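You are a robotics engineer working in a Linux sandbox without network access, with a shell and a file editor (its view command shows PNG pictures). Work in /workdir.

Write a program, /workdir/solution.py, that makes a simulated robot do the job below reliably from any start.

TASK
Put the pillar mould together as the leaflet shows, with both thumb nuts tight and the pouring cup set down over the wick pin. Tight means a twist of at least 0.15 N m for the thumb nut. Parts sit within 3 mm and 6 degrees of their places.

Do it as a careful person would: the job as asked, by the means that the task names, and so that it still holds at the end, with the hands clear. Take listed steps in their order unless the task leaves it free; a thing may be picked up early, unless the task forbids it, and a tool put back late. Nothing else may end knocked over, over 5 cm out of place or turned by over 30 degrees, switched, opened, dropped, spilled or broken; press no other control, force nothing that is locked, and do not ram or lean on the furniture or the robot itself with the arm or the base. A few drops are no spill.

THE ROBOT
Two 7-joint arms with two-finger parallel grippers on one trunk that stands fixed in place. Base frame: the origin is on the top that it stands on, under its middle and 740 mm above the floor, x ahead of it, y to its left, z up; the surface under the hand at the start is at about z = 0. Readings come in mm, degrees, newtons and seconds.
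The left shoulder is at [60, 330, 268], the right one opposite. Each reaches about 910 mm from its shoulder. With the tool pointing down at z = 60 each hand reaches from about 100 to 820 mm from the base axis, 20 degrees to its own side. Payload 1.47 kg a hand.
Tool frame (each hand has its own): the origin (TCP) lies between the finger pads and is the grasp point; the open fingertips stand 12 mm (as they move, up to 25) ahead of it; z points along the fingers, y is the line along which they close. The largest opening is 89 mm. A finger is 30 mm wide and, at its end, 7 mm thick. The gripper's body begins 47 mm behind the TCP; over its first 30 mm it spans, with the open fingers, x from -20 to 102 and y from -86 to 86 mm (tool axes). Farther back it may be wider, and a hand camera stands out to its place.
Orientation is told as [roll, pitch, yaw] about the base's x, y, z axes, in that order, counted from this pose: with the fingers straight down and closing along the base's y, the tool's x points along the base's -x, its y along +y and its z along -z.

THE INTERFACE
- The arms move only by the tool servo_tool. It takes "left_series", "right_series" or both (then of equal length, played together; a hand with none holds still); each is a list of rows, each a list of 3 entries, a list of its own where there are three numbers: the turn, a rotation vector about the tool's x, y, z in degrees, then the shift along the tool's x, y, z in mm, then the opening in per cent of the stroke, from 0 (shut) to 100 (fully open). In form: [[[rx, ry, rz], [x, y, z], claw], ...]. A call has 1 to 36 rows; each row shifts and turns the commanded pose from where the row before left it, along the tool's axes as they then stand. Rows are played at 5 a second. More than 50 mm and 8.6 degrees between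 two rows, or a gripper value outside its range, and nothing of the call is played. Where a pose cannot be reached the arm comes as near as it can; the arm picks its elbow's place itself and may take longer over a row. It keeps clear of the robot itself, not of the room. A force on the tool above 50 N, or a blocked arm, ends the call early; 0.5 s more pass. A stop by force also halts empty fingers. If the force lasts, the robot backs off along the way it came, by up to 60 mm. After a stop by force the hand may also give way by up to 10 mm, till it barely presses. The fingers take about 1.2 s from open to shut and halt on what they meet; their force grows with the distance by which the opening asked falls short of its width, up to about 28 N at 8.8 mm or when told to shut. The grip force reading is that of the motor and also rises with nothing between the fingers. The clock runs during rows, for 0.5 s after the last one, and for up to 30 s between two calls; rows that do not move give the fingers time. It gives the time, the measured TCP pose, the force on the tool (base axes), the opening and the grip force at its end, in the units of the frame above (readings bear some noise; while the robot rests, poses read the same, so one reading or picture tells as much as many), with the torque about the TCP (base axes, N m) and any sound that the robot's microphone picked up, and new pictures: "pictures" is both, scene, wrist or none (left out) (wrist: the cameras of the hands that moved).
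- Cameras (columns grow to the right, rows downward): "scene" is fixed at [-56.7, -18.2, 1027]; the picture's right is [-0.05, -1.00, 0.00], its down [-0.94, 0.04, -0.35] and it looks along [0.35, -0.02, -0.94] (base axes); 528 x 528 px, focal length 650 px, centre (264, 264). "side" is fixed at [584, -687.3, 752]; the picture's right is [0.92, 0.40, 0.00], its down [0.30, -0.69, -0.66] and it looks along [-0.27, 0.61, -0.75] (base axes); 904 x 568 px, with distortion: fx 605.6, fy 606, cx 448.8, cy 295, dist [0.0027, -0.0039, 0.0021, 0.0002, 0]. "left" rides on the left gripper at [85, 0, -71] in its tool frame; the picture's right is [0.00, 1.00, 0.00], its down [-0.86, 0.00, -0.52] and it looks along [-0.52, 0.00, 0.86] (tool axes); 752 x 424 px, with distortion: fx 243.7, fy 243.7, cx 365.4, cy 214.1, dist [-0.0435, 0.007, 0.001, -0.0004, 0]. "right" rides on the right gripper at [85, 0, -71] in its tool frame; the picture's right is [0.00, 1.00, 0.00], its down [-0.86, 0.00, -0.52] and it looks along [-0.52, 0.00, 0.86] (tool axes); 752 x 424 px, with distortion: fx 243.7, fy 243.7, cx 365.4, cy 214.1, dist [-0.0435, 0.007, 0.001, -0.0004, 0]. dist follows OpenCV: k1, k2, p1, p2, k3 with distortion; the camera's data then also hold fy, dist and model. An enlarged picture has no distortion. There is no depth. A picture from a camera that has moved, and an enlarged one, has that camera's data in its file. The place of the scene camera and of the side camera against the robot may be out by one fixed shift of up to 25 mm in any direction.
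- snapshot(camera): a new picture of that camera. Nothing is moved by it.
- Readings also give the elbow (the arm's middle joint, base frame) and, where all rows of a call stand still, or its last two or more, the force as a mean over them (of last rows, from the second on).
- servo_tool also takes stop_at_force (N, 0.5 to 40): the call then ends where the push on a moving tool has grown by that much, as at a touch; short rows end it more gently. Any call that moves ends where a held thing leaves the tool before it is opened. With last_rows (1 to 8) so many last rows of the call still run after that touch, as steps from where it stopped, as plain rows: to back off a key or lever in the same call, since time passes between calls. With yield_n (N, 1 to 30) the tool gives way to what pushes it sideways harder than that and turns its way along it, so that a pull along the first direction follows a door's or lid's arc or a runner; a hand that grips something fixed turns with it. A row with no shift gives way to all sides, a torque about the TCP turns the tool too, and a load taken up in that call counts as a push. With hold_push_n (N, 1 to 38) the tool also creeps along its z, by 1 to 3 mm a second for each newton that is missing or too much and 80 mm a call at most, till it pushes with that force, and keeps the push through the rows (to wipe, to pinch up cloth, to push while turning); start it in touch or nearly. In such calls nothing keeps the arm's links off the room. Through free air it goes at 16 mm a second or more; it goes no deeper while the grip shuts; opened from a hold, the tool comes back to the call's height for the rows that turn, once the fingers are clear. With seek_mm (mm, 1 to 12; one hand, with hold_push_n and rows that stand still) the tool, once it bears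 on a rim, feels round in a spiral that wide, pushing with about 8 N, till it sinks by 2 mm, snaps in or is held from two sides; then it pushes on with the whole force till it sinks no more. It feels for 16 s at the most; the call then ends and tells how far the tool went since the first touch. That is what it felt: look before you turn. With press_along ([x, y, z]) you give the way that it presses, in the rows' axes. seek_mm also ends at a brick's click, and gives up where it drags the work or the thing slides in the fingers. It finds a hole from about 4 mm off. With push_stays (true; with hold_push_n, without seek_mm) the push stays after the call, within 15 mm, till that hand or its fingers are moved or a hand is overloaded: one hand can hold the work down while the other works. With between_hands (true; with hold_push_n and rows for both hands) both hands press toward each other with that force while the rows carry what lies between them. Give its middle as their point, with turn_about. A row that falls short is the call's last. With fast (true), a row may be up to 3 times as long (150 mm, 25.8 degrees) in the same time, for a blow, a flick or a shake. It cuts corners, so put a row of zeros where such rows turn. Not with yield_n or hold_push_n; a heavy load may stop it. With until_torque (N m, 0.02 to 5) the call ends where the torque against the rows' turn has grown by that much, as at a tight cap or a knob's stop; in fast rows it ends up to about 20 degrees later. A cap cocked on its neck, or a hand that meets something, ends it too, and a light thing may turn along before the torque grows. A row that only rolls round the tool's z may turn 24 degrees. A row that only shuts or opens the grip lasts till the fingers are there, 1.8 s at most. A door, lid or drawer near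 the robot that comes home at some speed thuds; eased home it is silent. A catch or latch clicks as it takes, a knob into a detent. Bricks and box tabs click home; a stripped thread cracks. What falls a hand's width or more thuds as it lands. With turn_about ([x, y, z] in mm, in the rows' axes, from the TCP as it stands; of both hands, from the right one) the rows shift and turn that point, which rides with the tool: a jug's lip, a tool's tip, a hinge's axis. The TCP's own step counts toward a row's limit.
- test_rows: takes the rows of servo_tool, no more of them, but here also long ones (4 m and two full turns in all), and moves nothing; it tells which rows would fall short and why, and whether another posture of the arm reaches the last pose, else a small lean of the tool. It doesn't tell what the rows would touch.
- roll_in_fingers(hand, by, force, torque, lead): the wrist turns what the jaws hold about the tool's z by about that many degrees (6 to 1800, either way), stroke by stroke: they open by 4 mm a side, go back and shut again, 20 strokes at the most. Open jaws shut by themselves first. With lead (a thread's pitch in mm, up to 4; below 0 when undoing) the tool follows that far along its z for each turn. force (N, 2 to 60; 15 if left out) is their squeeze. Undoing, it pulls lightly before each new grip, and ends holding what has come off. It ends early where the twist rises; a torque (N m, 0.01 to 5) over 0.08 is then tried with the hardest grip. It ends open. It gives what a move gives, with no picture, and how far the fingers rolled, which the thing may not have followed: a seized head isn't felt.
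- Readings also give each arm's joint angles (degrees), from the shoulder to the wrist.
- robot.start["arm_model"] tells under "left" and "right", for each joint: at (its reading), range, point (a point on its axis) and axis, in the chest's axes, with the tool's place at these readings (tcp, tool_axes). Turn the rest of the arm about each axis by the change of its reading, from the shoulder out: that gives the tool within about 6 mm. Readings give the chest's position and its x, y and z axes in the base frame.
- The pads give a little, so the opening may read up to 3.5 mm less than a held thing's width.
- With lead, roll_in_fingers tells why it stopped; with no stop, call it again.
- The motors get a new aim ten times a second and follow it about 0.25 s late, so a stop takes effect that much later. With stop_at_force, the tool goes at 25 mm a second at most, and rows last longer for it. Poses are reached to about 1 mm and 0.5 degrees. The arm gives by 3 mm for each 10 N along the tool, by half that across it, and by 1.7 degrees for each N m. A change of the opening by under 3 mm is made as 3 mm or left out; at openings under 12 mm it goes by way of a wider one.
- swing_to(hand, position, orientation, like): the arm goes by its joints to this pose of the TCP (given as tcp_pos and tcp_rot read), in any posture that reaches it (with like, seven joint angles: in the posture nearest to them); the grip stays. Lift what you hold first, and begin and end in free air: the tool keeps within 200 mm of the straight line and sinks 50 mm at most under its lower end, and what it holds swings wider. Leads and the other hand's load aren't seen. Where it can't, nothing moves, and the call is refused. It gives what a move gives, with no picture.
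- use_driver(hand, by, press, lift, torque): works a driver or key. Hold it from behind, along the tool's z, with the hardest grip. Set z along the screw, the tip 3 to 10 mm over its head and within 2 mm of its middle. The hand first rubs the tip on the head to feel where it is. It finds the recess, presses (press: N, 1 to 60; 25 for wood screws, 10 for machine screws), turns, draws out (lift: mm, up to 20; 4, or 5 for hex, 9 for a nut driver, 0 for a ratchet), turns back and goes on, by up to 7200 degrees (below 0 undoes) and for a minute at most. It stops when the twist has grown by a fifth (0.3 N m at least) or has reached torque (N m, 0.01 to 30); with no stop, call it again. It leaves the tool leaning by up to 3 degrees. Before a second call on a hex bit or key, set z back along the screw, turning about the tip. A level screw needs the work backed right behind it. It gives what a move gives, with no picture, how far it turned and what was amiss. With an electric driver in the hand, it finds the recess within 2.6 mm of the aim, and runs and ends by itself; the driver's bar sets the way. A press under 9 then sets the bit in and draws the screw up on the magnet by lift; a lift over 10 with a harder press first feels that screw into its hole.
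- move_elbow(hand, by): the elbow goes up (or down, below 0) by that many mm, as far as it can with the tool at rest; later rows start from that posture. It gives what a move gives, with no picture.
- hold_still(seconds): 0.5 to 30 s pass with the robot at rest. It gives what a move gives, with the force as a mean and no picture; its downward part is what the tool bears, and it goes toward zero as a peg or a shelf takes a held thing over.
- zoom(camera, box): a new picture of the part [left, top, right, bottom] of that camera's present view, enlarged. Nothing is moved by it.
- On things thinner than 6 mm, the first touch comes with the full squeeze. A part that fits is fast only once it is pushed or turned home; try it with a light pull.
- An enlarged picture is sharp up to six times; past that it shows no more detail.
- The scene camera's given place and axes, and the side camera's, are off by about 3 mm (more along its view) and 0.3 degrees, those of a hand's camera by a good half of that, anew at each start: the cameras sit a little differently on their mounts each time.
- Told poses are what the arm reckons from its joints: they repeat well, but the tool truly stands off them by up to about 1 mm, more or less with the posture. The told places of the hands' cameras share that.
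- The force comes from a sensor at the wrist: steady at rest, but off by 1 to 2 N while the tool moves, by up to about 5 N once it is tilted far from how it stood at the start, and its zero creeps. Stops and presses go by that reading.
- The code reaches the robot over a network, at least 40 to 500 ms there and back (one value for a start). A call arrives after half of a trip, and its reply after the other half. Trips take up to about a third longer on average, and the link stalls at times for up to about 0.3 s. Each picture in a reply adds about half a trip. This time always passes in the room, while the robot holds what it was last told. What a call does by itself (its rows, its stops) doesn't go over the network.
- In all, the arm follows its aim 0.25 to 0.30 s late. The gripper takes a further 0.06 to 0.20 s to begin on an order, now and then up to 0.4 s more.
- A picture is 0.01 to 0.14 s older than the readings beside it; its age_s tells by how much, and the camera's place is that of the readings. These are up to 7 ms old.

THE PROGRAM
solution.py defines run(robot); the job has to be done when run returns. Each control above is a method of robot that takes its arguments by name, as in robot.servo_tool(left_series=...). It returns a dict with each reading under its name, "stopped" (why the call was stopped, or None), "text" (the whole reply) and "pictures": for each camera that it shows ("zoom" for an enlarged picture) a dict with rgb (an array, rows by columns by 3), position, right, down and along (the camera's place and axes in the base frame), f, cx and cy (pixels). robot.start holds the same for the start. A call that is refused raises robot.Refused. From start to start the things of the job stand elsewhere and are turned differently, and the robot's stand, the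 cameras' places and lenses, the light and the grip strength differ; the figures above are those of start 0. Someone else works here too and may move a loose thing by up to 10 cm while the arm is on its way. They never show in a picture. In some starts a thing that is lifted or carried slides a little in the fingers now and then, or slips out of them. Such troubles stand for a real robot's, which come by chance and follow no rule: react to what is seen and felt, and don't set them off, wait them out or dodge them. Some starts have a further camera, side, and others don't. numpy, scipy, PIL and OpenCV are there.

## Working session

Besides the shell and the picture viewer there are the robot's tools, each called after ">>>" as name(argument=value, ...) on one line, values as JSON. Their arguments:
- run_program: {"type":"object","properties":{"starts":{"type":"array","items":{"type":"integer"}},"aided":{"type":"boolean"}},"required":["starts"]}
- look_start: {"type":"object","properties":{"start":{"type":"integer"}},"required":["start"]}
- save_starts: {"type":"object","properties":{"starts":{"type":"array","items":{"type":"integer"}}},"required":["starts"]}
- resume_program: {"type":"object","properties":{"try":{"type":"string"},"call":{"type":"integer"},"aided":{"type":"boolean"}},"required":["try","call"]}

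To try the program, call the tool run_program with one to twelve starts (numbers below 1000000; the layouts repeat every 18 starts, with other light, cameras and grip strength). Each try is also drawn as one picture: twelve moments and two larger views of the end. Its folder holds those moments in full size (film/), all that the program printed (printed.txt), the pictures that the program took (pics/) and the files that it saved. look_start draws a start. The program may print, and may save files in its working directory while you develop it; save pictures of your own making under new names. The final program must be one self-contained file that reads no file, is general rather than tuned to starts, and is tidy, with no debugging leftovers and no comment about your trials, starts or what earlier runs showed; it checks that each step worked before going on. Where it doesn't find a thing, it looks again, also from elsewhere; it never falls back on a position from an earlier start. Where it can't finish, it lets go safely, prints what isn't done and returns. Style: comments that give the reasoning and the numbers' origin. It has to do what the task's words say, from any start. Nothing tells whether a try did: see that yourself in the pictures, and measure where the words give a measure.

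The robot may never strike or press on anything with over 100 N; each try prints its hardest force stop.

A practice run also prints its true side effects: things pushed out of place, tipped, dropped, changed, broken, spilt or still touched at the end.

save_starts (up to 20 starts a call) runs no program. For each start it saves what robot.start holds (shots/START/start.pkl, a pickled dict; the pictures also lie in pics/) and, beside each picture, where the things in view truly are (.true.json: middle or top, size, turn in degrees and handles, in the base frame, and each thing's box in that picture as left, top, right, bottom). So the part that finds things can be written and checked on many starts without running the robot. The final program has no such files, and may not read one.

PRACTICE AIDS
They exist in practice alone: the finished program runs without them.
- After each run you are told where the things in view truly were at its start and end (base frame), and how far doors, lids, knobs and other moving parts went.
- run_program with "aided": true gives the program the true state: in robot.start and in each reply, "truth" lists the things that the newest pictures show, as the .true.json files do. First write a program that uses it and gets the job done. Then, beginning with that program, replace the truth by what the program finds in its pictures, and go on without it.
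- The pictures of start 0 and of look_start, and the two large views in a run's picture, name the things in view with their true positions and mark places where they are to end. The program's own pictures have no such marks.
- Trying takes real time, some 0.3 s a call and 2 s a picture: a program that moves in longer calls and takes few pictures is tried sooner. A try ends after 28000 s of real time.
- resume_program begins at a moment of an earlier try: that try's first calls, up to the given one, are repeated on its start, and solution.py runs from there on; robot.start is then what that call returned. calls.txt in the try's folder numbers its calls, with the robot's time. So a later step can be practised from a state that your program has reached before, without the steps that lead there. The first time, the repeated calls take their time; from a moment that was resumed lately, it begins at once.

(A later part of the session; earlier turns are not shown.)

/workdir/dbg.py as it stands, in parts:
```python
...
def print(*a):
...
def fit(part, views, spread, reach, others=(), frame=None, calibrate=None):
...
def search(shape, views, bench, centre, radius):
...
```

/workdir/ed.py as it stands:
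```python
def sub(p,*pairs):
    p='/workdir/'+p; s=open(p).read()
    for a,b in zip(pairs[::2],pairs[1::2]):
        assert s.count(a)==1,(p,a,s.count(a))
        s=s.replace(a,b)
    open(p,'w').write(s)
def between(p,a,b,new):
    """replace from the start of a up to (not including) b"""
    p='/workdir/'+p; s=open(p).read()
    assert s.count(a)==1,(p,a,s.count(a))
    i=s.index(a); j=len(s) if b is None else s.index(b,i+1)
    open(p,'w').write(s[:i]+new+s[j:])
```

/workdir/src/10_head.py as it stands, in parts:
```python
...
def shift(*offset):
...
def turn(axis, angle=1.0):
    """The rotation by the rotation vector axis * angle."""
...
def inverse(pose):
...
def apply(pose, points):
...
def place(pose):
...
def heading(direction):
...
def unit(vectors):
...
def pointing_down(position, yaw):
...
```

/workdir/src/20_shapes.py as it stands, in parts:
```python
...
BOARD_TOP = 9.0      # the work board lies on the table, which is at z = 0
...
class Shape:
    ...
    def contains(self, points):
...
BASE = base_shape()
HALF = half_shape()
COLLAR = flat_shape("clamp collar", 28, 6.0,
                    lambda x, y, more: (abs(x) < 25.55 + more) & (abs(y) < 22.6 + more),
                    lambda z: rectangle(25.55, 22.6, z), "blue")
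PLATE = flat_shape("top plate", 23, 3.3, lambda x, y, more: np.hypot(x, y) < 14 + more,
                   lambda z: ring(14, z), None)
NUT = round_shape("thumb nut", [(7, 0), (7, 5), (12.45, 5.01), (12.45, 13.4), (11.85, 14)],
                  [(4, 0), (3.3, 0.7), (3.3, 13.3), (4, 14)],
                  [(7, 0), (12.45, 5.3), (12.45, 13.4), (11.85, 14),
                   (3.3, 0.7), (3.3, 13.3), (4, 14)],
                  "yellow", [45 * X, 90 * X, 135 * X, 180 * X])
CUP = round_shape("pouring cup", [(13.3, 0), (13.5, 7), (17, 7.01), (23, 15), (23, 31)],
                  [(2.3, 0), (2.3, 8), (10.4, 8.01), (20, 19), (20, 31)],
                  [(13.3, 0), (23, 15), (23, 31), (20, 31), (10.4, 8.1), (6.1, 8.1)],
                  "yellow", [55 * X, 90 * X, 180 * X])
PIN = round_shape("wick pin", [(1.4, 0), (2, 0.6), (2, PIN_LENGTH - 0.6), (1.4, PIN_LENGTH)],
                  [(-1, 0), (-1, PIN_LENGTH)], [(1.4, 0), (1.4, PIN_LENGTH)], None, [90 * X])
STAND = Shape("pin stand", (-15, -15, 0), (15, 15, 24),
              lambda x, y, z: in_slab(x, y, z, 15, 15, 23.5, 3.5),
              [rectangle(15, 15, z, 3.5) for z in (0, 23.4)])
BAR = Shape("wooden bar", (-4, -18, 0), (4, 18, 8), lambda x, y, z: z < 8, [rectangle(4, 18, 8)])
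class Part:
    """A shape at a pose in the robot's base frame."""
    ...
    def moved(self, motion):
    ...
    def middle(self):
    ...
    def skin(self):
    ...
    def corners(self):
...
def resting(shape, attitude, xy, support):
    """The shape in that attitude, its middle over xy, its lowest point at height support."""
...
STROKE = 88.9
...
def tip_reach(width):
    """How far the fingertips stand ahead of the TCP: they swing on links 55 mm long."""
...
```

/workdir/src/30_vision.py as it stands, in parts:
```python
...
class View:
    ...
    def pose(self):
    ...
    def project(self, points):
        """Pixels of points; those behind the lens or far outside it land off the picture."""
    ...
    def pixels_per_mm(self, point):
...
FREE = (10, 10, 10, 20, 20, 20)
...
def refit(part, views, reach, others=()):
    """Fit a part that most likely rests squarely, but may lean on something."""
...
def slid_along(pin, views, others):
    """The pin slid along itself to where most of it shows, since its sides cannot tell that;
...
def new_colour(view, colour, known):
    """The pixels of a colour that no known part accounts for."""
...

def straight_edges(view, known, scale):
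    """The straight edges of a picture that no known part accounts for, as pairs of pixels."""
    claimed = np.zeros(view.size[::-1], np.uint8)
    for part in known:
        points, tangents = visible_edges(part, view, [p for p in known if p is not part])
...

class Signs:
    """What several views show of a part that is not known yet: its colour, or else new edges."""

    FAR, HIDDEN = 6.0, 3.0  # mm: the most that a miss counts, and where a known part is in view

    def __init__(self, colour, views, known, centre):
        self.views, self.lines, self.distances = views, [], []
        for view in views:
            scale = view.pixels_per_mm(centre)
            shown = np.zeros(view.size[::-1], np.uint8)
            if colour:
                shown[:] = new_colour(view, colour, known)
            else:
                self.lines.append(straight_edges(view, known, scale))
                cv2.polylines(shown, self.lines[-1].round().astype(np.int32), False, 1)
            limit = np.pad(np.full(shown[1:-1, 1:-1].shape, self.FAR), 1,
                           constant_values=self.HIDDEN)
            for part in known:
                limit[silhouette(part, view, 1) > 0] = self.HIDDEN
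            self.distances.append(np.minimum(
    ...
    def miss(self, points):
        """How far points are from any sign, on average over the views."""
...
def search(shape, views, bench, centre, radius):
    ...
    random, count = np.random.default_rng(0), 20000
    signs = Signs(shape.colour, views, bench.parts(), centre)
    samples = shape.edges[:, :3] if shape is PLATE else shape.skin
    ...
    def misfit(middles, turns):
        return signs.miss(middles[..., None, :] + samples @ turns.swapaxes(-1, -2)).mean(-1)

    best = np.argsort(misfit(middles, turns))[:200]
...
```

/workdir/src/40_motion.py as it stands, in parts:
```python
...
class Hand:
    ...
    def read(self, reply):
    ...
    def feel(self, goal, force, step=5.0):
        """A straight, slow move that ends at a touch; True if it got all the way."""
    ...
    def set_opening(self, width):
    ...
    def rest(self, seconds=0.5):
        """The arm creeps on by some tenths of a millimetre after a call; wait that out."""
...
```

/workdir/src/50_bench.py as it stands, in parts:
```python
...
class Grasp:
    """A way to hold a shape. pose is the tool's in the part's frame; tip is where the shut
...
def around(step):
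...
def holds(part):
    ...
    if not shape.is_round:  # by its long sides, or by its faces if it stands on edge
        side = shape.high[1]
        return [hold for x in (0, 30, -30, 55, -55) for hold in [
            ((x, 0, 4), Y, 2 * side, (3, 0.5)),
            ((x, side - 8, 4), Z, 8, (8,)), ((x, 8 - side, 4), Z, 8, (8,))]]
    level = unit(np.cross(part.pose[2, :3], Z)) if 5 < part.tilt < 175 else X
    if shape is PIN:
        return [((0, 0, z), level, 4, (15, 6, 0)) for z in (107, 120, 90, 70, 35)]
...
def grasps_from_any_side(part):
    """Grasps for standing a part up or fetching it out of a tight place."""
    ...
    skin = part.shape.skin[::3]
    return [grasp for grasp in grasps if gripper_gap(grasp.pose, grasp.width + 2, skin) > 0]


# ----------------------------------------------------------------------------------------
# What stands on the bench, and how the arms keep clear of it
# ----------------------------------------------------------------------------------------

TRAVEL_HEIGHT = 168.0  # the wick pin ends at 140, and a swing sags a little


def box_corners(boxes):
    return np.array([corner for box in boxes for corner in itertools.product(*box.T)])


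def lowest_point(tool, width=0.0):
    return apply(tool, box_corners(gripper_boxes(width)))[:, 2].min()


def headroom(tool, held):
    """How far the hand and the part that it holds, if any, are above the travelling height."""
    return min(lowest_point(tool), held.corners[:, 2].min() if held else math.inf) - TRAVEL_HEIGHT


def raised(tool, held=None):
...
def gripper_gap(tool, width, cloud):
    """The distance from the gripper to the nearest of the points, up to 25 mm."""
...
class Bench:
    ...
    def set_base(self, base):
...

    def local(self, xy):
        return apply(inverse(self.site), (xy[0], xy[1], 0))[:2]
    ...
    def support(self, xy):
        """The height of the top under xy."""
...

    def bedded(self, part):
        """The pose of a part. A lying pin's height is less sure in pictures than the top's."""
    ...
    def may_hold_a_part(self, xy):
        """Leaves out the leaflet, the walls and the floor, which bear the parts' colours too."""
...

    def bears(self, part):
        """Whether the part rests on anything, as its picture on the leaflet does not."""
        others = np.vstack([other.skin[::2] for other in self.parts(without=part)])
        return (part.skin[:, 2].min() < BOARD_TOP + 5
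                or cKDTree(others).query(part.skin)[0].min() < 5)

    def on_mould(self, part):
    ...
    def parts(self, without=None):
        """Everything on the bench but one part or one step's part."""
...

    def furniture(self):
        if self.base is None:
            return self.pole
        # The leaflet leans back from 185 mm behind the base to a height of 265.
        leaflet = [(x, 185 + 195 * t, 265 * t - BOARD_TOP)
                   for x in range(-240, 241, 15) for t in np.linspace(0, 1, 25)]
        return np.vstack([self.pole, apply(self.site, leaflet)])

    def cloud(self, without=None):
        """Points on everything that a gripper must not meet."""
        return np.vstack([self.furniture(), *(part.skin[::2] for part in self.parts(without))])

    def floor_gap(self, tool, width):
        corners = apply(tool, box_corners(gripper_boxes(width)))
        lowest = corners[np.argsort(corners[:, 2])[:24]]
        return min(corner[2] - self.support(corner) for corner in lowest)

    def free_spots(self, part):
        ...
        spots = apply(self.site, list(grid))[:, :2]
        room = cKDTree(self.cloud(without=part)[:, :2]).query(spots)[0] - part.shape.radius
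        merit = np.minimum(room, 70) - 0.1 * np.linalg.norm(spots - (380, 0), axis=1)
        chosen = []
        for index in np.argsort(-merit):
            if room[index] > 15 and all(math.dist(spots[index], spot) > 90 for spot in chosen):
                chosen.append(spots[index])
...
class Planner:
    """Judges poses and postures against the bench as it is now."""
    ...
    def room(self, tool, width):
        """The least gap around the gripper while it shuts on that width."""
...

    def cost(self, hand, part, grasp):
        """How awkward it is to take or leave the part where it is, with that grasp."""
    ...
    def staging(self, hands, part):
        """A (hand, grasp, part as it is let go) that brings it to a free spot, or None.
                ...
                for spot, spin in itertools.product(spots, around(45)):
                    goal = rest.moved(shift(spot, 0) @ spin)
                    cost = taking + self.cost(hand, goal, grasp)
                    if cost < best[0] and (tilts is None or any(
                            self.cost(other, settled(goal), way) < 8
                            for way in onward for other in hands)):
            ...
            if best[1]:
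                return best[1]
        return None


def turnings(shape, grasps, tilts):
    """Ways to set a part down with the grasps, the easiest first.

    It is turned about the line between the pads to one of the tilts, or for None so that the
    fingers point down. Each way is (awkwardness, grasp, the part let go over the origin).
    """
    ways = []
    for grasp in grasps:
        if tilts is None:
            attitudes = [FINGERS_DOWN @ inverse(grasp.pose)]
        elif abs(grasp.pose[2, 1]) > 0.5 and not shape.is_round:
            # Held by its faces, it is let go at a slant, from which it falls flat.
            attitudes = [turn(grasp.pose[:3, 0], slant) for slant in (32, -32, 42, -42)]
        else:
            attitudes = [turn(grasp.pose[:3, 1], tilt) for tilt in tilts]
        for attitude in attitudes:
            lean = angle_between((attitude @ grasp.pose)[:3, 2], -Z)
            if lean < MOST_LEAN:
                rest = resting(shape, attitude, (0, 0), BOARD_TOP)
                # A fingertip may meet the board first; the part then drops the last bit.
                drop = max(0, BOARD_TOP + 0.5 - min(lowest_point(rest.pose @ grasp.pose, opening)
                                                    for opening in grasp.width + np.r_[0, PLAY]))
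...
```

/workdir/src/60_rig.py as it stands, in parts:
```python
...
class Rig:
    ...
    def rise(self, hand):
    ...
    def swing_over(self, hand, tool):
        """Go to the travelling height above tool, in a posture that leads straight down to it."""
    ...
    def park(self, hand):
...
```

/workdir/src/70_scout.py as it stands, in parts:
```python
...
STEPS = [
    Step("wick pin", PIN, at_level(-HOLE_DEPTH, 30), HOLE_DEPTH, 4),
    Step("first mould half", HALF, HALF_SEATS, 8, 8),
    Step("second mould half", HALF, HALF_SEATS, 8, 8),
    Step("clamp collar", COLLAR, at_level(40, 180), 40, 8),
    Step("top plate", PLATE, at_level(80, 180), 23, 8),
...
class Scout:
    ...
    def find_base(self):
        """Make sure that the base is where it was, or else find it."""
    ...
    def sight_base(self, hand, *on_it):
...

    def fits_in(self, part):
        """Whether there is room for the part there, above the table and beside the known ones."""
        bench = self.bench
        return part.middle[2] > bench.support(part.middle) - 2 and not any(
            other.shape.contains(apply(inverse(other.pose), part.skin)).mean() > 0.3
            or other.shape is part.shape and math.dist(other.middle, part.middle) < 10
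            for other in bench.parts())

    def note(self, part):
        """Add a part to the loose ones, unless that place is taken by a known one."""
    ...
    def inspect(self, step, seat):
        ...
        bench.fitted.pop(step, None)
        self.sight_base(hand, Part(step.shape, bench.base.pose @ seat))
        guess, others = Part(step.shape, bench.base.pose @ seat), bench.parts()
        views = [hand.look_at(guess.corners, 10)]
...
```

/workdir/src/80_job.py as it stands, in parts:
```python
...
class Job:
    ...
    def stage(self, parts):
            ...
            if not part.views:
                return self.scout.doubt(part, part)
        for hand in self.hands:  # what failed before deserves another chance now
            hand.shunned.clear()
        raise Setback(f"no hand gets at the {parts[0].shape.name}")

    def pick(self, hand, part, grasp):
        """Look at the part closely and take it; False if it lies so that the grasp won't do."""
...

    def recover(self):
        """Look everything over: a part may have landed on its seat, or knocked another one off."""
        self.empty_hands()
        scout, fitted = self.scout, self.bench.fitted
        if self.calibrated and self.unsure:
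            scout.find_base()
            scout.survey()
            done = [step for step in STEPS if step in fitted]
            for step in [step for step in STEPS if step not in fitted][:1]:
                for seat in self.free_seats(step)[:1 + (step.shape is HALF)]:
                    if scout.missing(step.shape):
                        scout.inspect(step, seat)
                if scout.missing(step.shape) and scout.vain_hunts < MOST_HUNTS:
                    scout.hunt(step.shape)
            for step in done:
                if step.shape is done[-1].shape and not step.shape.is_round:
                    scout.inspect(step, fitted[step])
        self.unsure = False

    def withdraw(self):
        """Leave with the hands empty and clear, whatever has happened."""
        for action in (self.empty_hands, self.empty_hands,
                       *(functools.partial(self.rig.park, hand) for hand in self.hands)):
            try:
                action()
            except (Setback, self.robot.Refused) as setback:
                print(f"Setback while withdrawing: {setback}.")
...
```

```bash
cd /workdir && cp -r src src_028 && cat > t14.py <<'E'
"""replay SEARCH records: python3 t14.py shapename runs..."""
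from t5 import *
import os
name=sys.argv[1]; job=world(0); ok=tot=ph=neg=0
for r in sys.argv[2:]:
  for d in sorted(glob.glob(f'runs/{int(r):03d}_start*')):
    if not os.path.exists(d+'/fits.pkl'): continue
    tag=f"{r}_{d.split('start')[1]}"; F=Fits(tag); seen=[]; n=0
    for k,f in F.S.items():
        if f['who']!='search' or name not in f['shape'] or not f.get('truth') or n>=5: continue
        a,b,views,others,f=F.get(k); n+=1
        bench=job.bench; bench.site=None; bench.set_base(others[0]); bench.fitted={}; bench.loose=[]; bench.props=others[1:]
        sc=job.scout; sh=a.shape; t=time.process_time()
        G=search(sh,views,bench,f['centre'],f['radius'])
        res=sorted([refit(g,views,4,others) for g in G if sc.fits_in(g)],key=lambda r:-r[1]); got=None
        for p,s in res:
            p,ends=slid_along(p,views,others) if sh is PIN else (p,True)
            if ends and s>0.5 and bench.bears(p): got=(p,s); break
        dt=min(math.dist(T[0][:2],f['centre'][:2]) for T in f['truth'])
        right=got and min(math.dist(T[0],got[0].middle) for T in f['truth'])<12
        if dt<f['radius']: tot+=1; ok+=bool(right)
        else: neg+=1
        ph+=bool(got and not right)
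        if (dt<f['radius'] and not right) or (got and not right): print(tag,k,f"dist {dt:.0f} r{f['radius']:.0f}",f['truth'],'->',got and (got[0].middle.round(),round(got[0].tilt),round(got[1],2)),flush=True)
print(f'found {ok}/{tot}, phantoms {ph} of {tot+neg}')
E
(python3 t14.py plate 19 20 21 22 23 25 26 27 28 > o1.txt 2>&1 &  python3 t14.py pin 19 20 21 22 23 25 26 27 28 > o2.txt 2>&1; wait); cat o1.txt o2.txt
```

```text
28_32 112 dist 224 r122 [([325.0, 87.0, 125.0], 82.0, 49)] -> (array([349.,  83.,   6.]), 127, np.float64(0.72))
28_32 116 dist 24 r97 [([325.0, 87.0, 125.0], 82.0, 49)] -> None
28_32 142 dist 18 r125 [([325.0, 87.0, 125.0], 82.0, 49)] -> (array([495., 225.,  10.]), 131, np.float64(0.72))
found 2/4, phantoms 2 of 7
19_12 61 dist 100 r125 [([413.0, 191.0, 27.0], 103.0, 105)] -> None
20_12 155 dist 191 r125 [([404.0, -39.0, 33.0], -169.0, 96)] -> (array([405.,  79.,   5.]), 89, np.float64(0.82))
20_12 275 dist 289 r125 [([404.0, -39.0, 33.0], -169.0, 96)] -> (array([415.,  66.,  17.]), 90, np.float64(0.61))
20_13 67 dist 94 r125 [([394.0, -214.0, 31.0], -148.0, 109)] -> (array([ 403., -286.,   -1.]), 145, np.float64(0.72))
found 28/30, phantoms 3 of 36
```

```bash
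cd /workdir && cat > e.py <<'E'
from ed import *
sub('src/30_vision.py',
'''def straight_edges(view, known, scale):
    """The straight edges of a picture that no known part accounts for, as pairs of pixels."""
    claimed = np.zeros(view.size[::-1], np.uint8)
''','''def cover(view, points):
    """The pixels within the outline of a convex thing that is given by many points."""
    pixels = view.project(points)
    pixels, mask = pixels[pixels[:, 0] > -1e4], np.zeros(view.size[::-1], np.uint8)
    if len(pixels):
        cv2.fillConvexPoly(mask, cv2.convexHull(pixels.astype(np.int32)), 1)
    return mask


def straight_edges(view, known, clutter, scale):
    """Straight edges outside the clutter that no known part accounts for, as pairs of pixels."""
    claimed = clutter.copy()
''',
'''    FAR, HIDDEN = 6.0, 3.0  # mm: the most that a miss counts, and where a known part is in view

    def __init__(self, colour, views, known, centre):
        self.views, self.lines, self.distances = views, [], []
        for view in views:
            scale = view.pixels_per_mm(centre)
            shown = np.zeros(view.size[::-1], np.uint8)
            if colour:
                shown[:] = new_colour(view, colour, known)
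            else:
                self.lines.append(straight_edges(view, known, scale))
                cv2.polylines(shown, self.lines[-1].round().astype(np.int32), False, 1)
            limit = np.pad(np.full(shown[1:-1, 1:-1].shape, self.FAR), 1,
                           constant_values=self.HIDDEN)
            for part in known:
''','''    FAR, HIDDEN = 6.0, 3.0  # mm: the most that a miss counts, and where a known thing is in view

    def __init__(self, colour, views, bench, centre):
        self.views, self.lines, self.distances = views, [], []
        known = bench.parts()
        for view in views:
            scale = view.pixels_per_mm(centre)
            shown = np.zeros(view.size[::-1], np.uint8)
            limit = np.pad(np.full(shown[1:-1, 1:-1].shape, self.FAR), 1,
                           constant_values=self.HIDDEN)
            if colour:
                shown[:] = new_colour(view, colour, known)
            else:
                leaflet = cover(view, bench.leaflet())  # among its many lines anything would fit
                limit[leaflet > 0] = self.HIDDEN
                self.lines.append(straight_edges(view, known, leaflet, scale))
                cv2.polylines(shown, self.lines[-1].round().astype(np.int32), False, 1)
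            for part in known:
''',
'Signs(shape.colour, views, bench.parts(), centre)','Signs(shape.colour, views, bench, centre)')
sub('src/50_bench.py',
'''    def furniture(self):
        if self.base is None:
            return self.pole
        # The leaflet leans back from 185 mm behind the base to a height of 265.
        leaflet = [(x, 185 + 195 * t, 265 * t - BOARD_TOP)
                   for x in range(-240, 241, 15) for t in np.linspace(0, 1, 25)]
        return np.vstack([self.pole, apply(self.site, leaflet)])

    def cloud(self, without=None):
        """Points on everything that a gripper must not meet."""
        return np.vstack([self.furniture(), *(part.skin[::2] for part in self.parts(without))])
''','''    def leaflet(self):
        """Points on the leaflet: it leans back from 185 mm behind the base to a height of 265."""
        profile = [(176, 0), *((185 + 195 * t, 265 * t - BOARD_TOP) for t in np.linspace(0, 1, 25))]
        return apply(self.site, [(x, *point) for x in range(-240, 241, 15) for point in profile])

    def cloud(self, without=None):
        """Points on everything that a gripper must not meet."""
        if self.base is None:
            return self.pole
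        return np.vstack([self.pole, self.leaflet(),
                          *(part.skin[::2] for part in self.parts(without))])
''',
'''        """Whether the part rests on anything, as its picture on the leaflet does not."""
        others = np.vstack([other.skin[::2] for other in self.parts(without=part)])
        return (part.skin[:, 2].min() < BOARD_TOP + 5
                or cKDTree(others).query(part.skin)[0].min() < 5)
''','''        """Whether the part rests on something, neither afloat nor sunk into the top."""
        others = np.vstack([other.skin[::2] for other in self.parts(without=part)])
        lowest = min(part.skin, key=lambda point: point[2])
        return lowest[2] > self.support(lowest) - 5 and (
            lowest[2] < BOARD_TOP + 5 or cKDTree(others).query(part.skin)[0].min() < 5)
''')
E
python3 e.py; grep -n furniture src/*.py; python3 - <<'E'
exec(open('/workdir/t5.py').read().split("if __name__")[0])
F=Fits('28_32'); a,b,views,others,f=F.get(142)
job=world(0); bench=job.bench; bench.site=None; bench.set_base(others[0]); bench.loose=[]; bench.props=others[1:]
ims=[]
for v in views:
    im=np.clip(v.rgb,0,255).astype(np.uint8).copy(); m=cover(v,bench.leaflet()); im[m>0,2]//=3; ims.append(im)
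tile(ims,cols=3,h=230)
E
python3 t14.py plate 19 20 21 22 23 25 26 27 28
```

```text
28_32 116 dist 24 r97 [([325.0, 87.0, 125.0], 82.0, 49)] -> None
28_32 142 dist 18 r125 [([325.0, 87.0, 125.0], 82.0, 49)] -> None
28_32 152 dist 219 r97 [([325.0, 87.0, 125.0], 82.0, 49)] -> (array([335., 188.,  72.]), 113, np.float64(0.93))
found 2/4, phantoms 1 of 7
```

View /workdir/v/f.png

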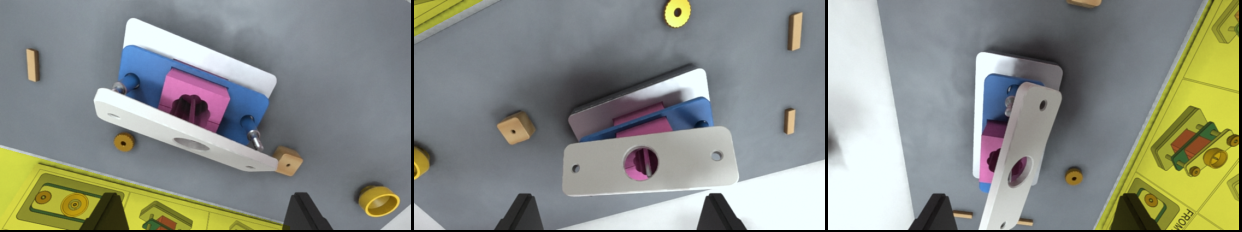

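```bash
cd /workdir && cat > t15.py <<'E'
exec(open('/workdir/t5.py').read().split("if __name__")[0])
F=Fits('28_32'); job=world(0); bench=job.bench
for k in (116,142):
    a,b,views,others,f=F.get(k)
    bench.site=None; bench.set_base(others[0]); bench.loose=[]; bench.props=others[1:]
    S=Signs(None,views,bench,f['centre'])
    g=Part(PLATE,shift(325,87,125)@turn(Z,82)@turn(X,49)@shift(0,0,-4)); p,sh=fit(g,views,FREE,8,others)
    def mis(p): return S.miss(apply(p.pose,PLATE.edges[:,:3])).mean().round(2)
    print(k,'true',mis(p),round(sh,2),[round(Signs.miss(type('A',(),dict(views=[v],distances=[d]))(),apply(p.pose,PLATE.edges[:,:3])).mean(),2) for v,d in zip(views,S.distances)], 'fits',job.scout.fits_in(p),bench.bears(p))
    for g in search(PLATE,views,bench,f['centre'],f['radius']): print('  ',g.middle.round(),round(g.tilt),mis(g),job.scout.fits_in(g))
tile([np.dstack([d*40]*3).astype(np.uint8) for d in S.distances],cols=3,h=230)
E
python3 t15.py
```

```text
116 true 2.04 0.82 [np.float64(1.95), np.float64(2.4), np.float64(1.77)] fits True True
   [350.  80. -16.] 104 1.85 False
   [352.  72. -11.] 103 1.87 False
   [348.  76. -22.] 103 1.85 False
   [353.  66.  -9.] 78 1.94 False
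   [355.  84.  14.] 96 2.07 False
   [350.  83.  -7.] 94 2.0 False
   [352.  84.  -6.] 104 1.9 False
   [352.  86. -10.] 75 2.02 False
142 true 2.2 0.79 [np.float64(2.9), np.float64(1.64), np.float64(2.06)] fits True True
   [354.  79.  -5.] 76 1.78 False
   [353.  57. -11.] 78 1.92 False
   [353.  67. -10.] 75 1.86 False
   [353.  58. -10.] 101 1.85 False
   [354.  98.  -5.] 75 1.93 False
   [352.  96. -13.] 104 1.87 False
   [350.  59. -17.] 104 1.9 False
   [353.  57. -14.] 73 2.18 False
```

View /workdir/v/f.png

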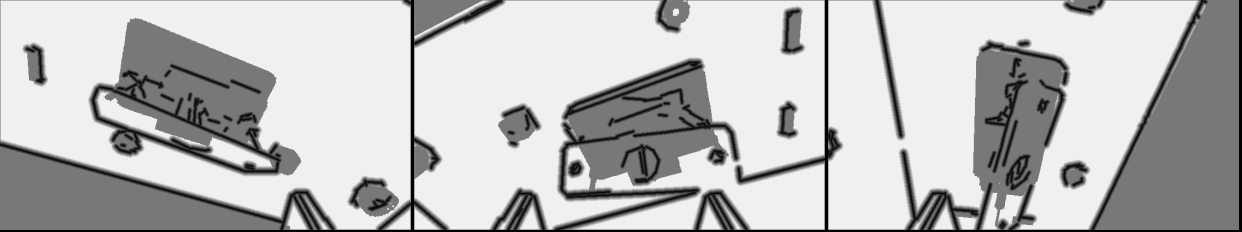

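```bash
cd /workdir && cat > e.py <<'E'
from ed import *
sub('src/30_vision.py',
'''        return signs.miss(middles[..., None, :] + samples @ turns.swapaxes(-1, -2)).mean(-1)
''','''        points = middles[..., None, :] + samples @ turns.swapaxes(-1, -2)
        return (signs.miss(points) + Signs.FAR * bench.buries(points)).mean(-1)
''')
sub('src/50_bench.py',
'''    def bears(self, part):''','''    def buries(self, points):
        """Which points lie under the table's top, or in or under the mould base."""
        local = apply(inverse(self.base.pose), points).clip((-math.inf, -math.inf, 1))
        return (points[..., 2] < -2) | BASE.contains(local)

    def bears(self, part):''')
E
python3 e.py; time python3 t15.py; (python3 t14.py plate 19 20 21 22 23 25 26 27 28 > o1.txt 2>&1 &  python3 t14.py pin 19 20 21 22 23 25 26 27 28 > o2.txt 2>&1; wait); cat o1.txt o2.txt
```

```text
116 true 2.04 0.82 [np.float64(1.95), np.float64(2.4), np.float64(1.77)] fits True True
   [325.  87. 125.] 50 2.11 True
   [301. 108. 103.] 106 2.38 True
   [323.  86. 122.] 38 2.27 True
   [321.  92. 105.] 16 2.58 True
   [304.  40.  59.] 127 2.54 True
   [325.  87. 125.] 148 2.24 True
   [332.  91.  88.] 111 2.33 True
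   [322.  94. 103.] 29 2.55 True
142 true 2.2 0.79 [np.float64(2.9), np.float64(1.64), np.float64(2.06)] fits True True
   [324.  95.  59.] 62 2.11 True
   [331.  84.  70.] 111 2.19 True
   [333.  98.  67.] 68 2.13 True
   [323.  86. 123.] 38 2.2 True
   [325.  87. 126.] 46 2.25 True
   [326.  81.  55.] 153 2.23 True
   [317.  98.  60.] 114 2.23 True
   [320.  80.  64.] 39 2.29 True
28_32 112 dist 224 r122 [([325.0, 87.0, 125.0], 82.0, 49)] -> (array([370.,  72.,  32.]), 120, np.float64(0.6))
28_32 152 dist 219 r97 [([325.0, 87.0, 125.0], 82.0, 49)] -> (array([342., 191.,  92.]), 118, np.float64(0.98))
found 4/4, phantoms 2 of 7
20_12 172 dist 266 r88 [([404.0, -39.0, 33.0], -169.0, 96)] -> (array([533., 285.,  20.]), 113, np.float64(0.62))
20_13 67 dist 94 r125 [([394.0, -214.0, 31.0], -148.0, 109)] -> None
found 29/30, phantoms 1 of 36
real	0m5.848s
user	0m5.533s
sys	0m0.512s
```

```bash
cd /workdir && cat > e.py <<'E'
from ed import *
between('src/50_bench.py','    def local(self, xy):','    def bedded(self','''    def local(self, points):
        """How far points lie from the site: along the board, and across it."""
        offsets = np.asarray(points)[..., :2] - self.site[:2, 3]
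        return offsets @ self.site[:2, 0], offsets @ self.site[:2, 1]

    def beyond_rim(self, points):
        """How far points lie outside the board, which is 800 by 320."""
        along, across = self.local(points)
        return np.maximum(abs(along) - 400, abs(across - 10) - 160)

    def on_rim(self, xy):
        """Whether xy lies on the board's rim, or on the leaflet's foot just behind it."""
        along, across = self.local(xy)
        return abs(self.beyond_rim(xy)) < 5 or across > 170 and abs(along) < 280

    def support(self, points):
        """The height of the top under points."""
        return BOARD_TOP * (self.beyond_rim(points) < 0)

''')
between('src/50_bench.py','    def buries(self','    def bears(','''    def buries(self, points):
        """Which points lie under the top, behind the leaflet or inside a known part."""
        (along, across), z = self.local(points), points[..., 2]
        buried = (z < self.support(points) - 3) | (abs(along) < 240) & (across > 188 + 0.74 * z)
        for part in self.parts():
            near = np.all(abs(points - part.middle) < part.shape.radius, axis=-1)
            buried[near] |= part.shape.contains(apply(inverse(part.pose), points[near]))
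        return buried

''')
sub('src/50_bench.py','''        lowest = corners[np.argsort(corners[:, 2])[:24]]
        return min(corner[2] - self.support(corner) for corner in lowest)
''','''        return (corners[:, 2] - self.support(corners)).min()
''')
between('src/70_scout.py','    def fits_in(self','    def note(self','''    def fits_in(self, part):
        """Whether there is room for the part there, above the table and beside the known ones."""
        return self.bench.buries(part.skin).mean() < 0.3 and not any(
            other.shape is part.shape and math.dist(other.middle, part.middle) < 10
            for other in self.bench.parts())

''')
sub('src/70_scout.py','''        self.sight_base(hand, Part(step.shape, bench.base.pose @ seat))
''','''        with contextlib.suppress(Setback):  # a part that lies askew on the mould hides the base
            self.sight_base(hand, Part(step.shape, bench.base.pose @ seat))
''')
between('src/80_job.py','    def recover(self','    def withdraw(','''    def recover(self):
        """Look everything over: a part may have landed on its seat, or knocked another one off."""
        self.empty_hands()
        if self.calibrated and self.unsure:
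            scout, fitted = self.scout, self.bench.fitted
            scout.find_base()
            scout.survey()
            done = [step for step in STEPS if step in fitted]
            # While the next part is astray, it may lie on the fitted ones and hide them.
            if all(map(self.account_for, [step for step in STEPS if step not in fitted][:1])):
                for step in done:
                    if step.shape is done[-1].shape and not step.shape.is_round:
                        scout.inspect(step, fitted[step])
        self.unsure = False

    def account_for(self, step):
        """If the step's part is missing, look for it on its seat and then all over."""
        scout = self.scout
        for seat in self.free_seats(step)[:1 + (step.shape is HALF)]:
            if scout.missing(step.shape):
                scout.inspect(step, seat)
        if scout.missing(step.shape) and scout.vain_hunts < MOST_HUNTS:
            scout.hunt(step.shape)
        return not scout.missing(step.shape)

''')
E
python3 e.py; time python3 t15.py; (python3 t14.py plate 19 20 21 22 23 25 26 27 28 > o1.txt 2>&1 &  python3 t14.py pin 19 20 21 22 23 25 26 27 28 > o2.txt 2>&1; wait); cat o1.txt o2.txt; sed -n 30,50p t11.py
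```

```text
116 true 2.04 0.82 [np.float64(1.95), np.float64(2.4), np.float64(1.77)] fits True True
   [327.  87. 127.] 143 2.18 True
   [323.  86. 122.] 38 2.28 True
   [326.  87. 127.] 53 2.29 True
   [341. 131. 159.] 103 2.53 True
   [329.  88. 128.] 63 2.36 True
   [323.  85. 120.] 33 2.39 True
   [326.  88. 125.] 44 2.45 True
   [333.  86. 125.] 115 2.5 True
142 true 2.2 0.79 [np.float64(2.9), np.float64(1.64), np.float64(2.06)] fits True True
   [323.  86. 123.] 39 2.21 True
   [325.  87. 124.] 46 2.25 True
   [327.  87. 129.] 143 2.08 True
   [324.  87. 124.] 37 2.36 True
   [326.  88. 126.] 148 2.33 True
   [329.  87. 129.] 60 2.33 True
   [327.  88. 127.] 132 2.48 True
   [325.  87. 125.] 30 2.37 True
28_32 112 dist 224 r122 [([325.0, 87.0, 125.0], 82.0, 49)] -> (array([367.,  77.,  31.]), 117, np.float64(0.59))
28_32 152 dist 219 r97 [([325.0, 87.0, 125.0], 82.0, 49)] -> (array([342., 191.,  92.]), 118, np.float64(0.98))
found 4/4, phantoms 2 of 7
20_12 275 dist 289 r125 [([404.0, -39.0, 33.0], -169.0, 96)] -> (array([415.,  66.,  17.]), 90, np.float64(0.58))
found 30/30, phantoms 1 of 36
        if not plan: path.append('NONE'); break
        h2,g2,goal=plan
        path.append(f"{angle_between((p.pose@g2.pose)[:3,2],-Z):.0f}/{angle_between((goal.pose@g2.pose)[:3,2],-Z):.0f}>{settled(goal).tilt:.0f}")
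        p.pose=settled(goal).pose
    res.append(' '.join(path) or 'direct')
    if not h: print('FAIL',n,desc(first),'local',b.local(first.middle).round(),f'gap {gap:.0f}',path)
  print(name,rest,collections.Counter(res).most_common(),f'last cpu {time.process_time()-t:.0f}')
real	0m8.635s
user	0m10.487s
sys	0m0.519s
```

```bash
cd /workdir && cat > e.py <<'E'
from ed import *
sub('src/50_bench.py',
'''        side = shape.high[1]
        return [hold for x in (0, 30, -30, 55, -55) for hold in [
            ((x, 0, 4), Y, 2 * side, (3, 0.5)),
            ((x, side - 8, 4), Z, 8, (8,)), ((x, 8 - side, 4), Z, 8, (8,))]]
''','''        side = shape.high[1]
        walls = [((0, y, 4), Y, 5.4, (3, 0.5)) for y in (25.3, -25.3) if shape is COLLAR]
        return walls + [hold for x in (0, 30, -30, 55, -55) for hold in [
            ((x, 0, 4), Y, 2 * side, (3, 0.5)),
            ((x, side - 8, 4), Z, 8, (8,)), ((x, 8 - side, 4), Z, 8, (8,))]]
''',
'''    return [grasp for grasp in grasps if gripper_gap(grasp.pose, grasp.width + 2, skin) > 0]

''','''    return [grasp for grasp in grasps if gripper_gap(grasp.pose, grasp.width + 2, skin) > 0]


def pushes(part, ahead, floor):
    """Ways for shut fingers to stand just behind a part, above floor, so as to push it ahead.

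    Those come first that meet it low down and in the middle, where it turns and tips least.
    """
    skin, aside, to_part = part.skin, np.cross(Z, ahead), inverse(part.pose)
    spots = sorted(skin[::len(skin) // 50 | 1],
                   key=lambda spot: abs((spot - part.middle) @ aside) + spot[2] / 2)
    for spot, lean, (yaw, half_depth) in itertools.product(
            spots, (0 * Z, 25 * aside, -25 * aside, 25 * ahead, -25 * ahead),
            ((0, 15), (180, 15), (90, 10), (270, 10))):
        tool = (shift(spot - (half_depth + 5) * ahead) @ turn(lean)
                @ pointing_down(tip_reach(0) * Z, heading(ahead) + yaw))
        tool = shift(0, 0, max(spot[2] - 6, floor + 0.7) - lowest_point(tool)) @ tool
        if (gripper_gap(shift(ahead * 10 + 2 * Z) @ tool, 0, skin) == 0
                and all(gripper_gap(shift(0, 0, z) @ tool, 0, skin) > 2.5 for z in (0, 20, 50))):
            tool = to_part @ tool
            yield Grasp(apply(tool, tip_reach(0) * Z), tool[:3, 1], tool[:3, 2], 0.0)

''',
'''    def buries(self, points):''','''    def buries(self, points, without=None):''',
'''        for part in self.parts():
            near =''','''        for part in self.parts(without):
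            near =''',
'''                return best[1]
        return None
''','''                return best[1]
        return None

    def shoving(self, hands, part):
        """A (hand, push, way) that slides the part out into the open, or None."""
        bench, skin = self.bench, part.skin

        def caught(way):
            return bench.buries(skin + way, without=part).sum()

        def merit(way):
            return (np.minimum(self.tree.query(skin[::10] + way)[0], 70).mean()
                    - 0.1 * math.dist((part.middle + way)[:2], BEST_REACH))

        ways = [SHOVE * (bench.site @ spin)[:3, 0] for spin in around(15)]
        for way in sorted(ways, key=merit, reverse=True):
            if (bench.may_hold_a_part(part.middle + 2 * way)
                    and max(map(caught, np.linspace(0 * way, way, 25))) < caught(0 * way) + 3):
                path = [part.moved(shift(share * way)) for share in (0, 1, 0.5, 0.25, 0.75)]
                for push, hand in itertools.product(
                        pushes(part, unit(way), bench.support(part.middle)), hands):
                    if all(self.cost(hand, stop, push) < 12 for stop in path):
                        return hand, push, way
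        return None
''',
'''TRAVEL_HEIGHT = 168.0  # the wick pin ends at 140, and a swing sags a little
''','''TRAVEL_HEIGHT = 168.0  # the wick pin ends at 140, and a swing sags a little
BEST_REACH = (380, 0)  # where both hands get at a part from all sides
SHOVE = 55.0           # makes room for a finger, and for the palm beside the mould
''',
'np.linalg.norm(spots - (380, 0), axis=1)','np.linalg.norm(spots - BEST_REACH, axis=1)')
sub('src/80_job.py',
'''                return self.scout.doubt(part, part)
''','''                return self.scout.doubt(part, part)
            plan = Planner(self.bench, part).shoving(self.hands, part)
            if plan:
                return self.shove(part, *plan)
''',
'''    def pick(self, hand, part, grasp):''','''    def shove(self, part, hand, push, way):
        """Slide a part that no grasp gets at into the open, and see how it has come to lie."""
        tool = part.pose @ push.pose
        self.rig.park(hand.other)
        self.rig.swing_over(hand, tool)
        hand.set_opening(0)
        hand.shunned.append(tool)  # should it fail, another push is tried
        if hand.feel(tool, 3):
            hand.feel(shift(way) @ tool, 5)  # more would drag the mould along
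            part.pose = shift(place(hand.pose) - place(tool) - 5 * unit(way)) @ part.pose
            hand.feel(shift(-4 * unit(way)) @ hand.aim, 5)
        self.rig.rise(hand)
        hand.set_opening(STROKE)
        self.scout.doubt(part, part)

    def pick(self, hand, part, grasp):''')
sub('t11.py','''        if not plan: path.append('NONE'); break
''','''        if not plan:
            t1=time.process_time(); plan=Planner(b,p).shoving(job.hands,p)
            if not plan: path.append(f'NONE{time.process_time()-t1:.0f}s'); break
            path.append(f'shove{time.process_time()-t1:.0f}s'); p.pose=shift(plan[2]*0.9)@p.pose; p.pose=resting(p.shape,p.pose,p.middle,9).pose if not b.on_mould(p) and b.support(p.middle) else p.pose; continue
''')
E
python3 e.py; cat > t16.py <<'E'
exec(open('/workdir/t5.py').read().split("if __name__")[0])
job=world(0); bench=job.bench
for tag,k in [(a.split(':')[0],int(a.split(':')[1])) for a in sys.argv[1:]]:
    F=Fits(tag); ks=[n for n,f in F.S.items() if f['who']=='staging']; k=ks[k]
    a,b,views,others,f=F.get(k)
    bench.site=None; bench.set_base(others[0]); bench.loose=[a]; bench.props=others[1:]
    print(tag,desc(a),'base',bench.base.middle.round())
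    t=time.process_time(); plan=Planner(bench,a).staging(job.hands,a); print(' staging',plan and (plan[1].width,gdesc(plan[0],a.pose@plan[1].pose)),round(time.process_time()-t))
    t=time.process_time(); plan=Planner(bench,a).shoving(job.hands,a); print(' shove',plan and (gdesc(plan[0],a.pose@plan[1].pose),apply(a.pose,plan[1].tip).round(),plan[2].round()),round(time.process_time()-t))
E
python3 t16.py 28_33:-1 28_35:-1
```

```text
28_33 clamp collar mid [230.05 106.26  12.6 ] yaw -100.27 tilt 0.16 axis [0. 0. 1.] base [313.  80.  70.]
 staging None 2
 shove ('r at [221.  99.  39.] lean 25 x105', array([218., 109.,  17.]), array([-53., -14.,  -0.])) 3
28_35 clamp collar mid [242.38 -65.13  25.92] yaw -89.95 tilt 28.25 axis [-0.47 -0.    0.88] base [313. -70.  70.]
 staging (5.4, 'l at [253. -65.  59.] lean 28 x-90') 2
 shove ('r at [233. -61.  40.] lean 25 x90', array([233., -71.,  17.]), array([-55.,  -0.,  -0.])) 3
```

```bash
cd /workdir && cat >> t16.py <<'E'
    P=Planner(bench,a)
    if len(sys.argv)==2:
      for g in grasps_from_any_side(a):
        if g.width==5.4 and g.cost<1.2: print(g.tip.round(1),round(g.cost,1),round(bench.floor_gap(a.pose@g.pose,5.4),1),round(P.room(a.pose@g.pose,g.width),1),[round(P.cost(h,a,g),1) for h in job.hands])
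E
python3 t16.py 28_33:-1
```

```text
28_33 clamp collar mid [230.05 106.26  12.6 ] yaw -100.27 tilt 0.16 axis [0. 0. 1.] base [313.  80.  70.]
 staging None 2
 shove ('r at [221.  99.  39.] lean 25 x105', array([218., 109.,  17.]), array([-53., -14.,  -0.])) 3
[ 1.5 25.3  1.4] 0.6 -6.5 0.0 [inf, inf]
[ 1.5 25.3  1.4] 0.6 -6.5 0.0 [inf, inf]
[ 0.8 25.3  1.1] 0.1 -3.2 0.0 [inf, inf]
[ 0.1 25.3  3.5] 1.1 -0.8 0.0 [inf, inf]
[ 0.8 25.3  1.1] 0.1 -3.2 0.0 [inf, inf]
[ 0.1 25.3  3.5] 1.1 -0.8 0.0 [inf, inf]
[ 0.  25.3  1. ] 0.0 0.6 0.0 [inf, inf]
[ 0.  25.3  3.5] 1.0 3.1 0.0 [inf, inf]
[ 0.  25.3  1. ] 0.0 0.6 0.0 [inf, inf]
[ 0.  25.3  3.5] 1.0 3.1 0.0 [inf, inf]
[-0.8 25.3  1.1] 0.1 -3.1 0.0 [inf, inf]
[-0.1 25.3  3.5] 1.1 -0.7 0.0 [inf, inf]
[-0.8 25.3  1.1] 0.1 -3.1 0.0 [inf, inf]
[-0.1 25.3  3.5] 1.1 -0.7 0.0 [inf, inf]
[-1.5 25.3  1.4] 0.6 -6.5 0.0 [inf, inf]
[-1.5 25.3  1.4] 0.6 -6.5 0.0 [inf, inf]
[  1.5 -25.3   1.4] 0.6 -6.5 0.0 [inf, inf]
[  1.5 -25.3   1.4] 0.6 -6.5 0.0 [inf, inf]
[  0.8 -25.3   1.1] 0.1 -3.2 0.0 [inf, inf]
[  0.1 -25.3   3.5] 1.1 -0.8 0.0 [inf, inf]
[  0.8 -25.3   1.1] 0.1 -3.2 0.0 [inf, inf]
[  0.1 -25.3   3.5] 1.1 -0.8 0.0 [inf, inf]
[  0.  -25.3   1. ] 0.0 0.6 25.0 [np.float64(1.1), np.float64(3.0)]
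[  0.  -25.3   3.5] 1.0 3.1 25.0 [np.float64(1.1), np.float64(3.0)]
[  0.  -25.3   1. ] 0.0 0.6 25.0 [inf, np.float64(3.0)]
[  0.  -25.3   3.5] 1.0 3.1 25.0 [inf, np.float64(3.0)]
[ -0.8 -25.3   1.1] 0.1 -3.1 0.0 [inf, inf]
[ -0.1 -25.3   3.5] 1.1 -0.7 0.0 [inf, inf]
[ -0.8 -25.3   1.1] 0.1 -3.1 0.0 [inf, inf]
[ -0.1 -25.3   3.5] 1.1 -0.7 0.0 [inf, inf]
[ -1.5 -25.3   1.4] 0.6 -6.5 0.0 [inf, inf]
[ -1.5 -25.3   1.4] 0.6 -6.5 0.0 [inf, inf]
```

```bash
cd /workdir && cat > e.py <<'E'
from ed import *
sub('src/50_bench.py',
'''        room = cKDTree(self.cloud(without=part)[:, :2]).query(spots)[0] - part.shape.radius
        merit = np.minimum(room, 70) - 0.1 * np.linalg.norm(spots - BEST_REACH, axis=1)
''','''        room = cKDTree(self.cloud(without=part)[:, :2]).query(spots)[0]
        merit = (np.minimum(room, part.shape.radius + 70)
                 - 0.1 * np.linalg.norm(spots - BEST_REACH, axis=1))
''','if room[index] > 15 and all','if room[index] > 45 and all',
'''                    goal = rest.moved(shift(spot, 0) @ spin)
                    cost''','''                    goal = rest.moved(shift(spot, 0) @ self.bench.site[:, :3] @ spin)
                    cost''')
sub('src/50_bench.py','''                    goal = rest.moved(shift(spot, 0) @ self.bench.site[:, :3] @ spin)
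''','''                    goal = rest.moved(shift(spot, 0) @ spin)
                    if not self.has_room(goal):
                        continue
''','''    def cost(self, hand, part, grasp):''','''    def has_room(self, part):
        """Whether a part that is set down there lies on the board and well clear of things."""
        skin = part.skin[::25]
        return (self.bench.beyond_rim(skin).max() < 0
                and self.tree.query(skin, distance_upper_bound=15)[0].min() > 15)

    def cost(self, hand, part, grasp):''')
E
python3 e.py; python3 t16.py 28_33:-1 28_35:-1; (NEAR=1 python3 t11.py plate x0 14 > o1.txt 2>&1; NEAR=1 python3 t11.py collar x0 12 >> o1.txt 2>&1;  NEAR=1 python3 t11.py cup x0,x90,x180 5 >> o1.txt 2>&1 ) & (NEAR=1 timeout 500 python3 t11.py pin x90 12 > o2.txt 2>&1; NEAR=1 timeout 300 python3 t11.py nut x0,x180 8 >> o2.txt 2>&1); wait; cat o1.txt o2.txt
```

```text
28_33 clamp collar mid [230.05 106.26  12.6 ] yaw -100.27 tilt 0.16 axis [0. 0. 1.] base [313.  80.  70.]
 staging (5.4, 'r at [205. 111.  34.] lean 0 x80') 1
 shove ('r at [221.  99.  39.] lean 25 x105', array([218., 109.,  17.]), array([-53., -14.,  -0.])) 3
28_35 clamp collar mid [242.38 -65.13  25.92] yaw -89.95 tilt 28.25 axis [-0.47 -0.    0.88] base [313. -70.  70.]
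 staging (5.4, 'l at [254. -65.  57.] lean 28 x-90') 1
 shove ('r at [233. -61.  40.] lean 25 x90', array([233., -71.,  17.]), array([-55.,  -0.,  -0.])) 3
Traceback (most recent call last):
  File "/workdir/t11.py", line 38, in <module>
    if not h: print('FAIL',n,desc(first),'local',b.local(first.middle).round(),f'gap {gap:.0f}',path)
                                                 ^^^^^^^^^^^^^^^^^^^^^^^^^^^
AttributeError: 'tuple' object has no attribute 'round'. Did you mean: 'count'?
collar x0 [('direct', 11), ('0/0>0', 1)] last cpu 0
cup x0 [('direct', 4), ('15/15>0', 1)] last cpu 4
cup x90 [('45/45>0', 2), ('47/45>0', 1), ('33/60>0', 1), ('52/45>0', 1)] last cpu 4
cup x180 [('45/45>90 45/45>0', 5)] last cpu 8
pin x90 [('direct', 10), ('0/0>90', 2)] last cpu 2
nut x0 [('15/15>0', 7), ('direct', 1)] last cpu 5
nut x180 [('60/30>90 45/45>0', 3), ('0/0>180 60/30>90 45/45>0', 2), ('shove14s 60/30>90 45/45>0', 1), ('45/45>180 60/30>90 45/45>0', 1), ('shove11s 60/30>90 45/45>0', 1)] last cpu 23
```

```bash
cd /workdir && sed -i "s/b.local(first.middle).round()/np.round(b.local(first.middle))/" t11.py; (NEAR=1 timeout 550 python3 t11.py plate x0 25 > o1.txt 2>&1 ) & (NEAR=1 timeout 550 python3 t11.py first x0,x90,x-90,y90 5 > o2.txt 2>&1); wait; cat o1.txt o2.txt
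```

```text
FAIL 14 top plate mid [321.91 188.67  13.  ] yaw -1.08 tilt 0.00 axis [0. 0. 1.] local [-109.    9.] gap 4 ['NONE8s']
plate x0 [('direct', 17), ('0/0>0', 7), ('NONE8s', 1)] last cpu 0
first x0 [('direct', 5)] last cpu 0
first x90 [('45/45>0', 2), ('0/0>90 45/45>0', 2), ('30/60>0', 1)] last cpu 2
first x-90 [('45/45>0', 2), ('0/0>90 30/60>0', 1), ('0/0>90 45/45>0', 1), ('30/60>0', 1)] last cpu 1
first y90 [('45/45>0', 2), ('0/0>90 45/45>0', 2), ('30/60>0', 1)] last cpu 5
```

```bash
cd /workdir && cat > e.py <<'E'
from ed import *
sub('src/50_bench.py',
'''    spots = sorted(skin[::len(skin) // 50 | 1],
                   key=lambda spot: abs((spot - part.middle) @ aside) + spot[2] / 2)
''','''    skin = skin[np.argsort(skin @ ahead)]
    cells = np.round((skin - part.middle) @ np.c_[ahead / 40, aside / 10, Z / 12])
    hindmost = skin[np.unique(cells.astype(int), axis=0, return_index=True)[1]]
    spots = sorted(hindmost, key=lambda spot: abs((spot - part.middle) @ aside) + spot[2] / 2)
''')
E
python3 e.py; cat > t17.py <<'E'
from t5 import *
job=world(14); b=job.bench
for s in STEPS[:4]:
    b.loose.remove([p for p in b.loose if p.shape is s.shape][0]); b.fitted[s]=job.free_seats(s)[0]
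p=[p for p in b.loose if p.shape is PLATE][0]; p.pose=shift(321.91,188.67,9)@turn(Z,-1.08)
t=time.process_time(); plan=Planner(b,p).shoving(job.hands,p); a=p
print(' shove',plan and (gdesc(plan[0],a.pose@plan[1].pose),apply(a.pose,plan[1].tip).round(),plan[2].round()),round(time.process_time()-t))
E
python3 t17.py; python3 t16.py 28_33:-1 28_35:-1 | grep shove
```

```text
 shove None 4
 shove ('r at [223. 111.  39.] lean 25 x105', array([220., 121.,  17.]), array([-53., -14.,  -0.])) 2
 shove ('r at [270.  20.  61.] lean 25 x45', array([277.,  13.,  38.]), array([-39., -39.,  -0.])) 40
```

```bash
cd /workdir && cat >> t17.py <<'E'
P=Planner(b,p); print([desc(o) for o in b.parts() if math.dist(o.middle[:2],p.middle[:2])<150 and o.shape in (STAND,BAR,NUT,CUP)])
for spin in around(15):
    way=55*(b.site@spin)[:3,0]
    c=[int(b.buries(p.skin+w,without=p).sum()) for w in np.linspace(0*way,way,25)]
    if max(c)<c[0]+3:
        L=list(pushes(p,unit(way),9)); print(way.round(),len(L),[[round(min(P.cost(h,p.moved(shift(k*way)),g) for h in job.hands),1) for k in (0,.5,1)]+[round(P.room(p.pose@g.pose,0),1)] for g in L[:8]])
E
python3 t17.py
```

```text
 shove None 4
['pin stand mid [363. 230.  21.] yaw -90.00 tilt 0.00 axis [0. 0. 1.]']
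[55.  0.  0.] 62 [[inf, inf, inf, 0.0], [inf, inf, inf, 0.0], [inf, inf, inf, 0.0], [inf, inf, inf, 0.0], [inf, inf, inf, 0.0], [inf, inf, inf, 0.0], [inf, inf, inf, 0.0], [inf, inf, inf, 0.0]]
[-55.   0.   0.] 62 [[inf, inf, inf, 0.0], [inf, inf, inf, 0.0], [inf, inf, inf, 0.0], [inf, inf, inf, 0.0], [inf, inf, inf, 0.0], [inf, inf, inf, 0.0], [inf, inf, inf, 0.0], [inf, inf, inf, 0.0]]
```

```bash
cd /workdir && sed -i 's/max(spot\[2\] - 6, floor + 0.7)/max(spot[2] - 6, floor + 1.2)/' src/50_bench.py && python3 t17.py | head -1; python3 t16.py 28_33:-1 28_35:-1 | grep shove; ./D '{"clamp collar":1,"top plate":1,"pouring cup":1}' 0.6
```

```text
 shove ('r at [410. 192.  35.] lean 0 x-0', array([410., 192.,  10.]), array([-55.,   0.,   0.])) 2
 shove ('r at [223. 111.  39.] lean 25 x105', array([220., 121.,  17.]), array([-53., -14.,  -0.])) 2
 shove ('r at [243. -61.  35.] lean 0 x-180', array([243., -61.,  10.]), array([-55.,  -0.,  -0.])) 4
2653 lines
```

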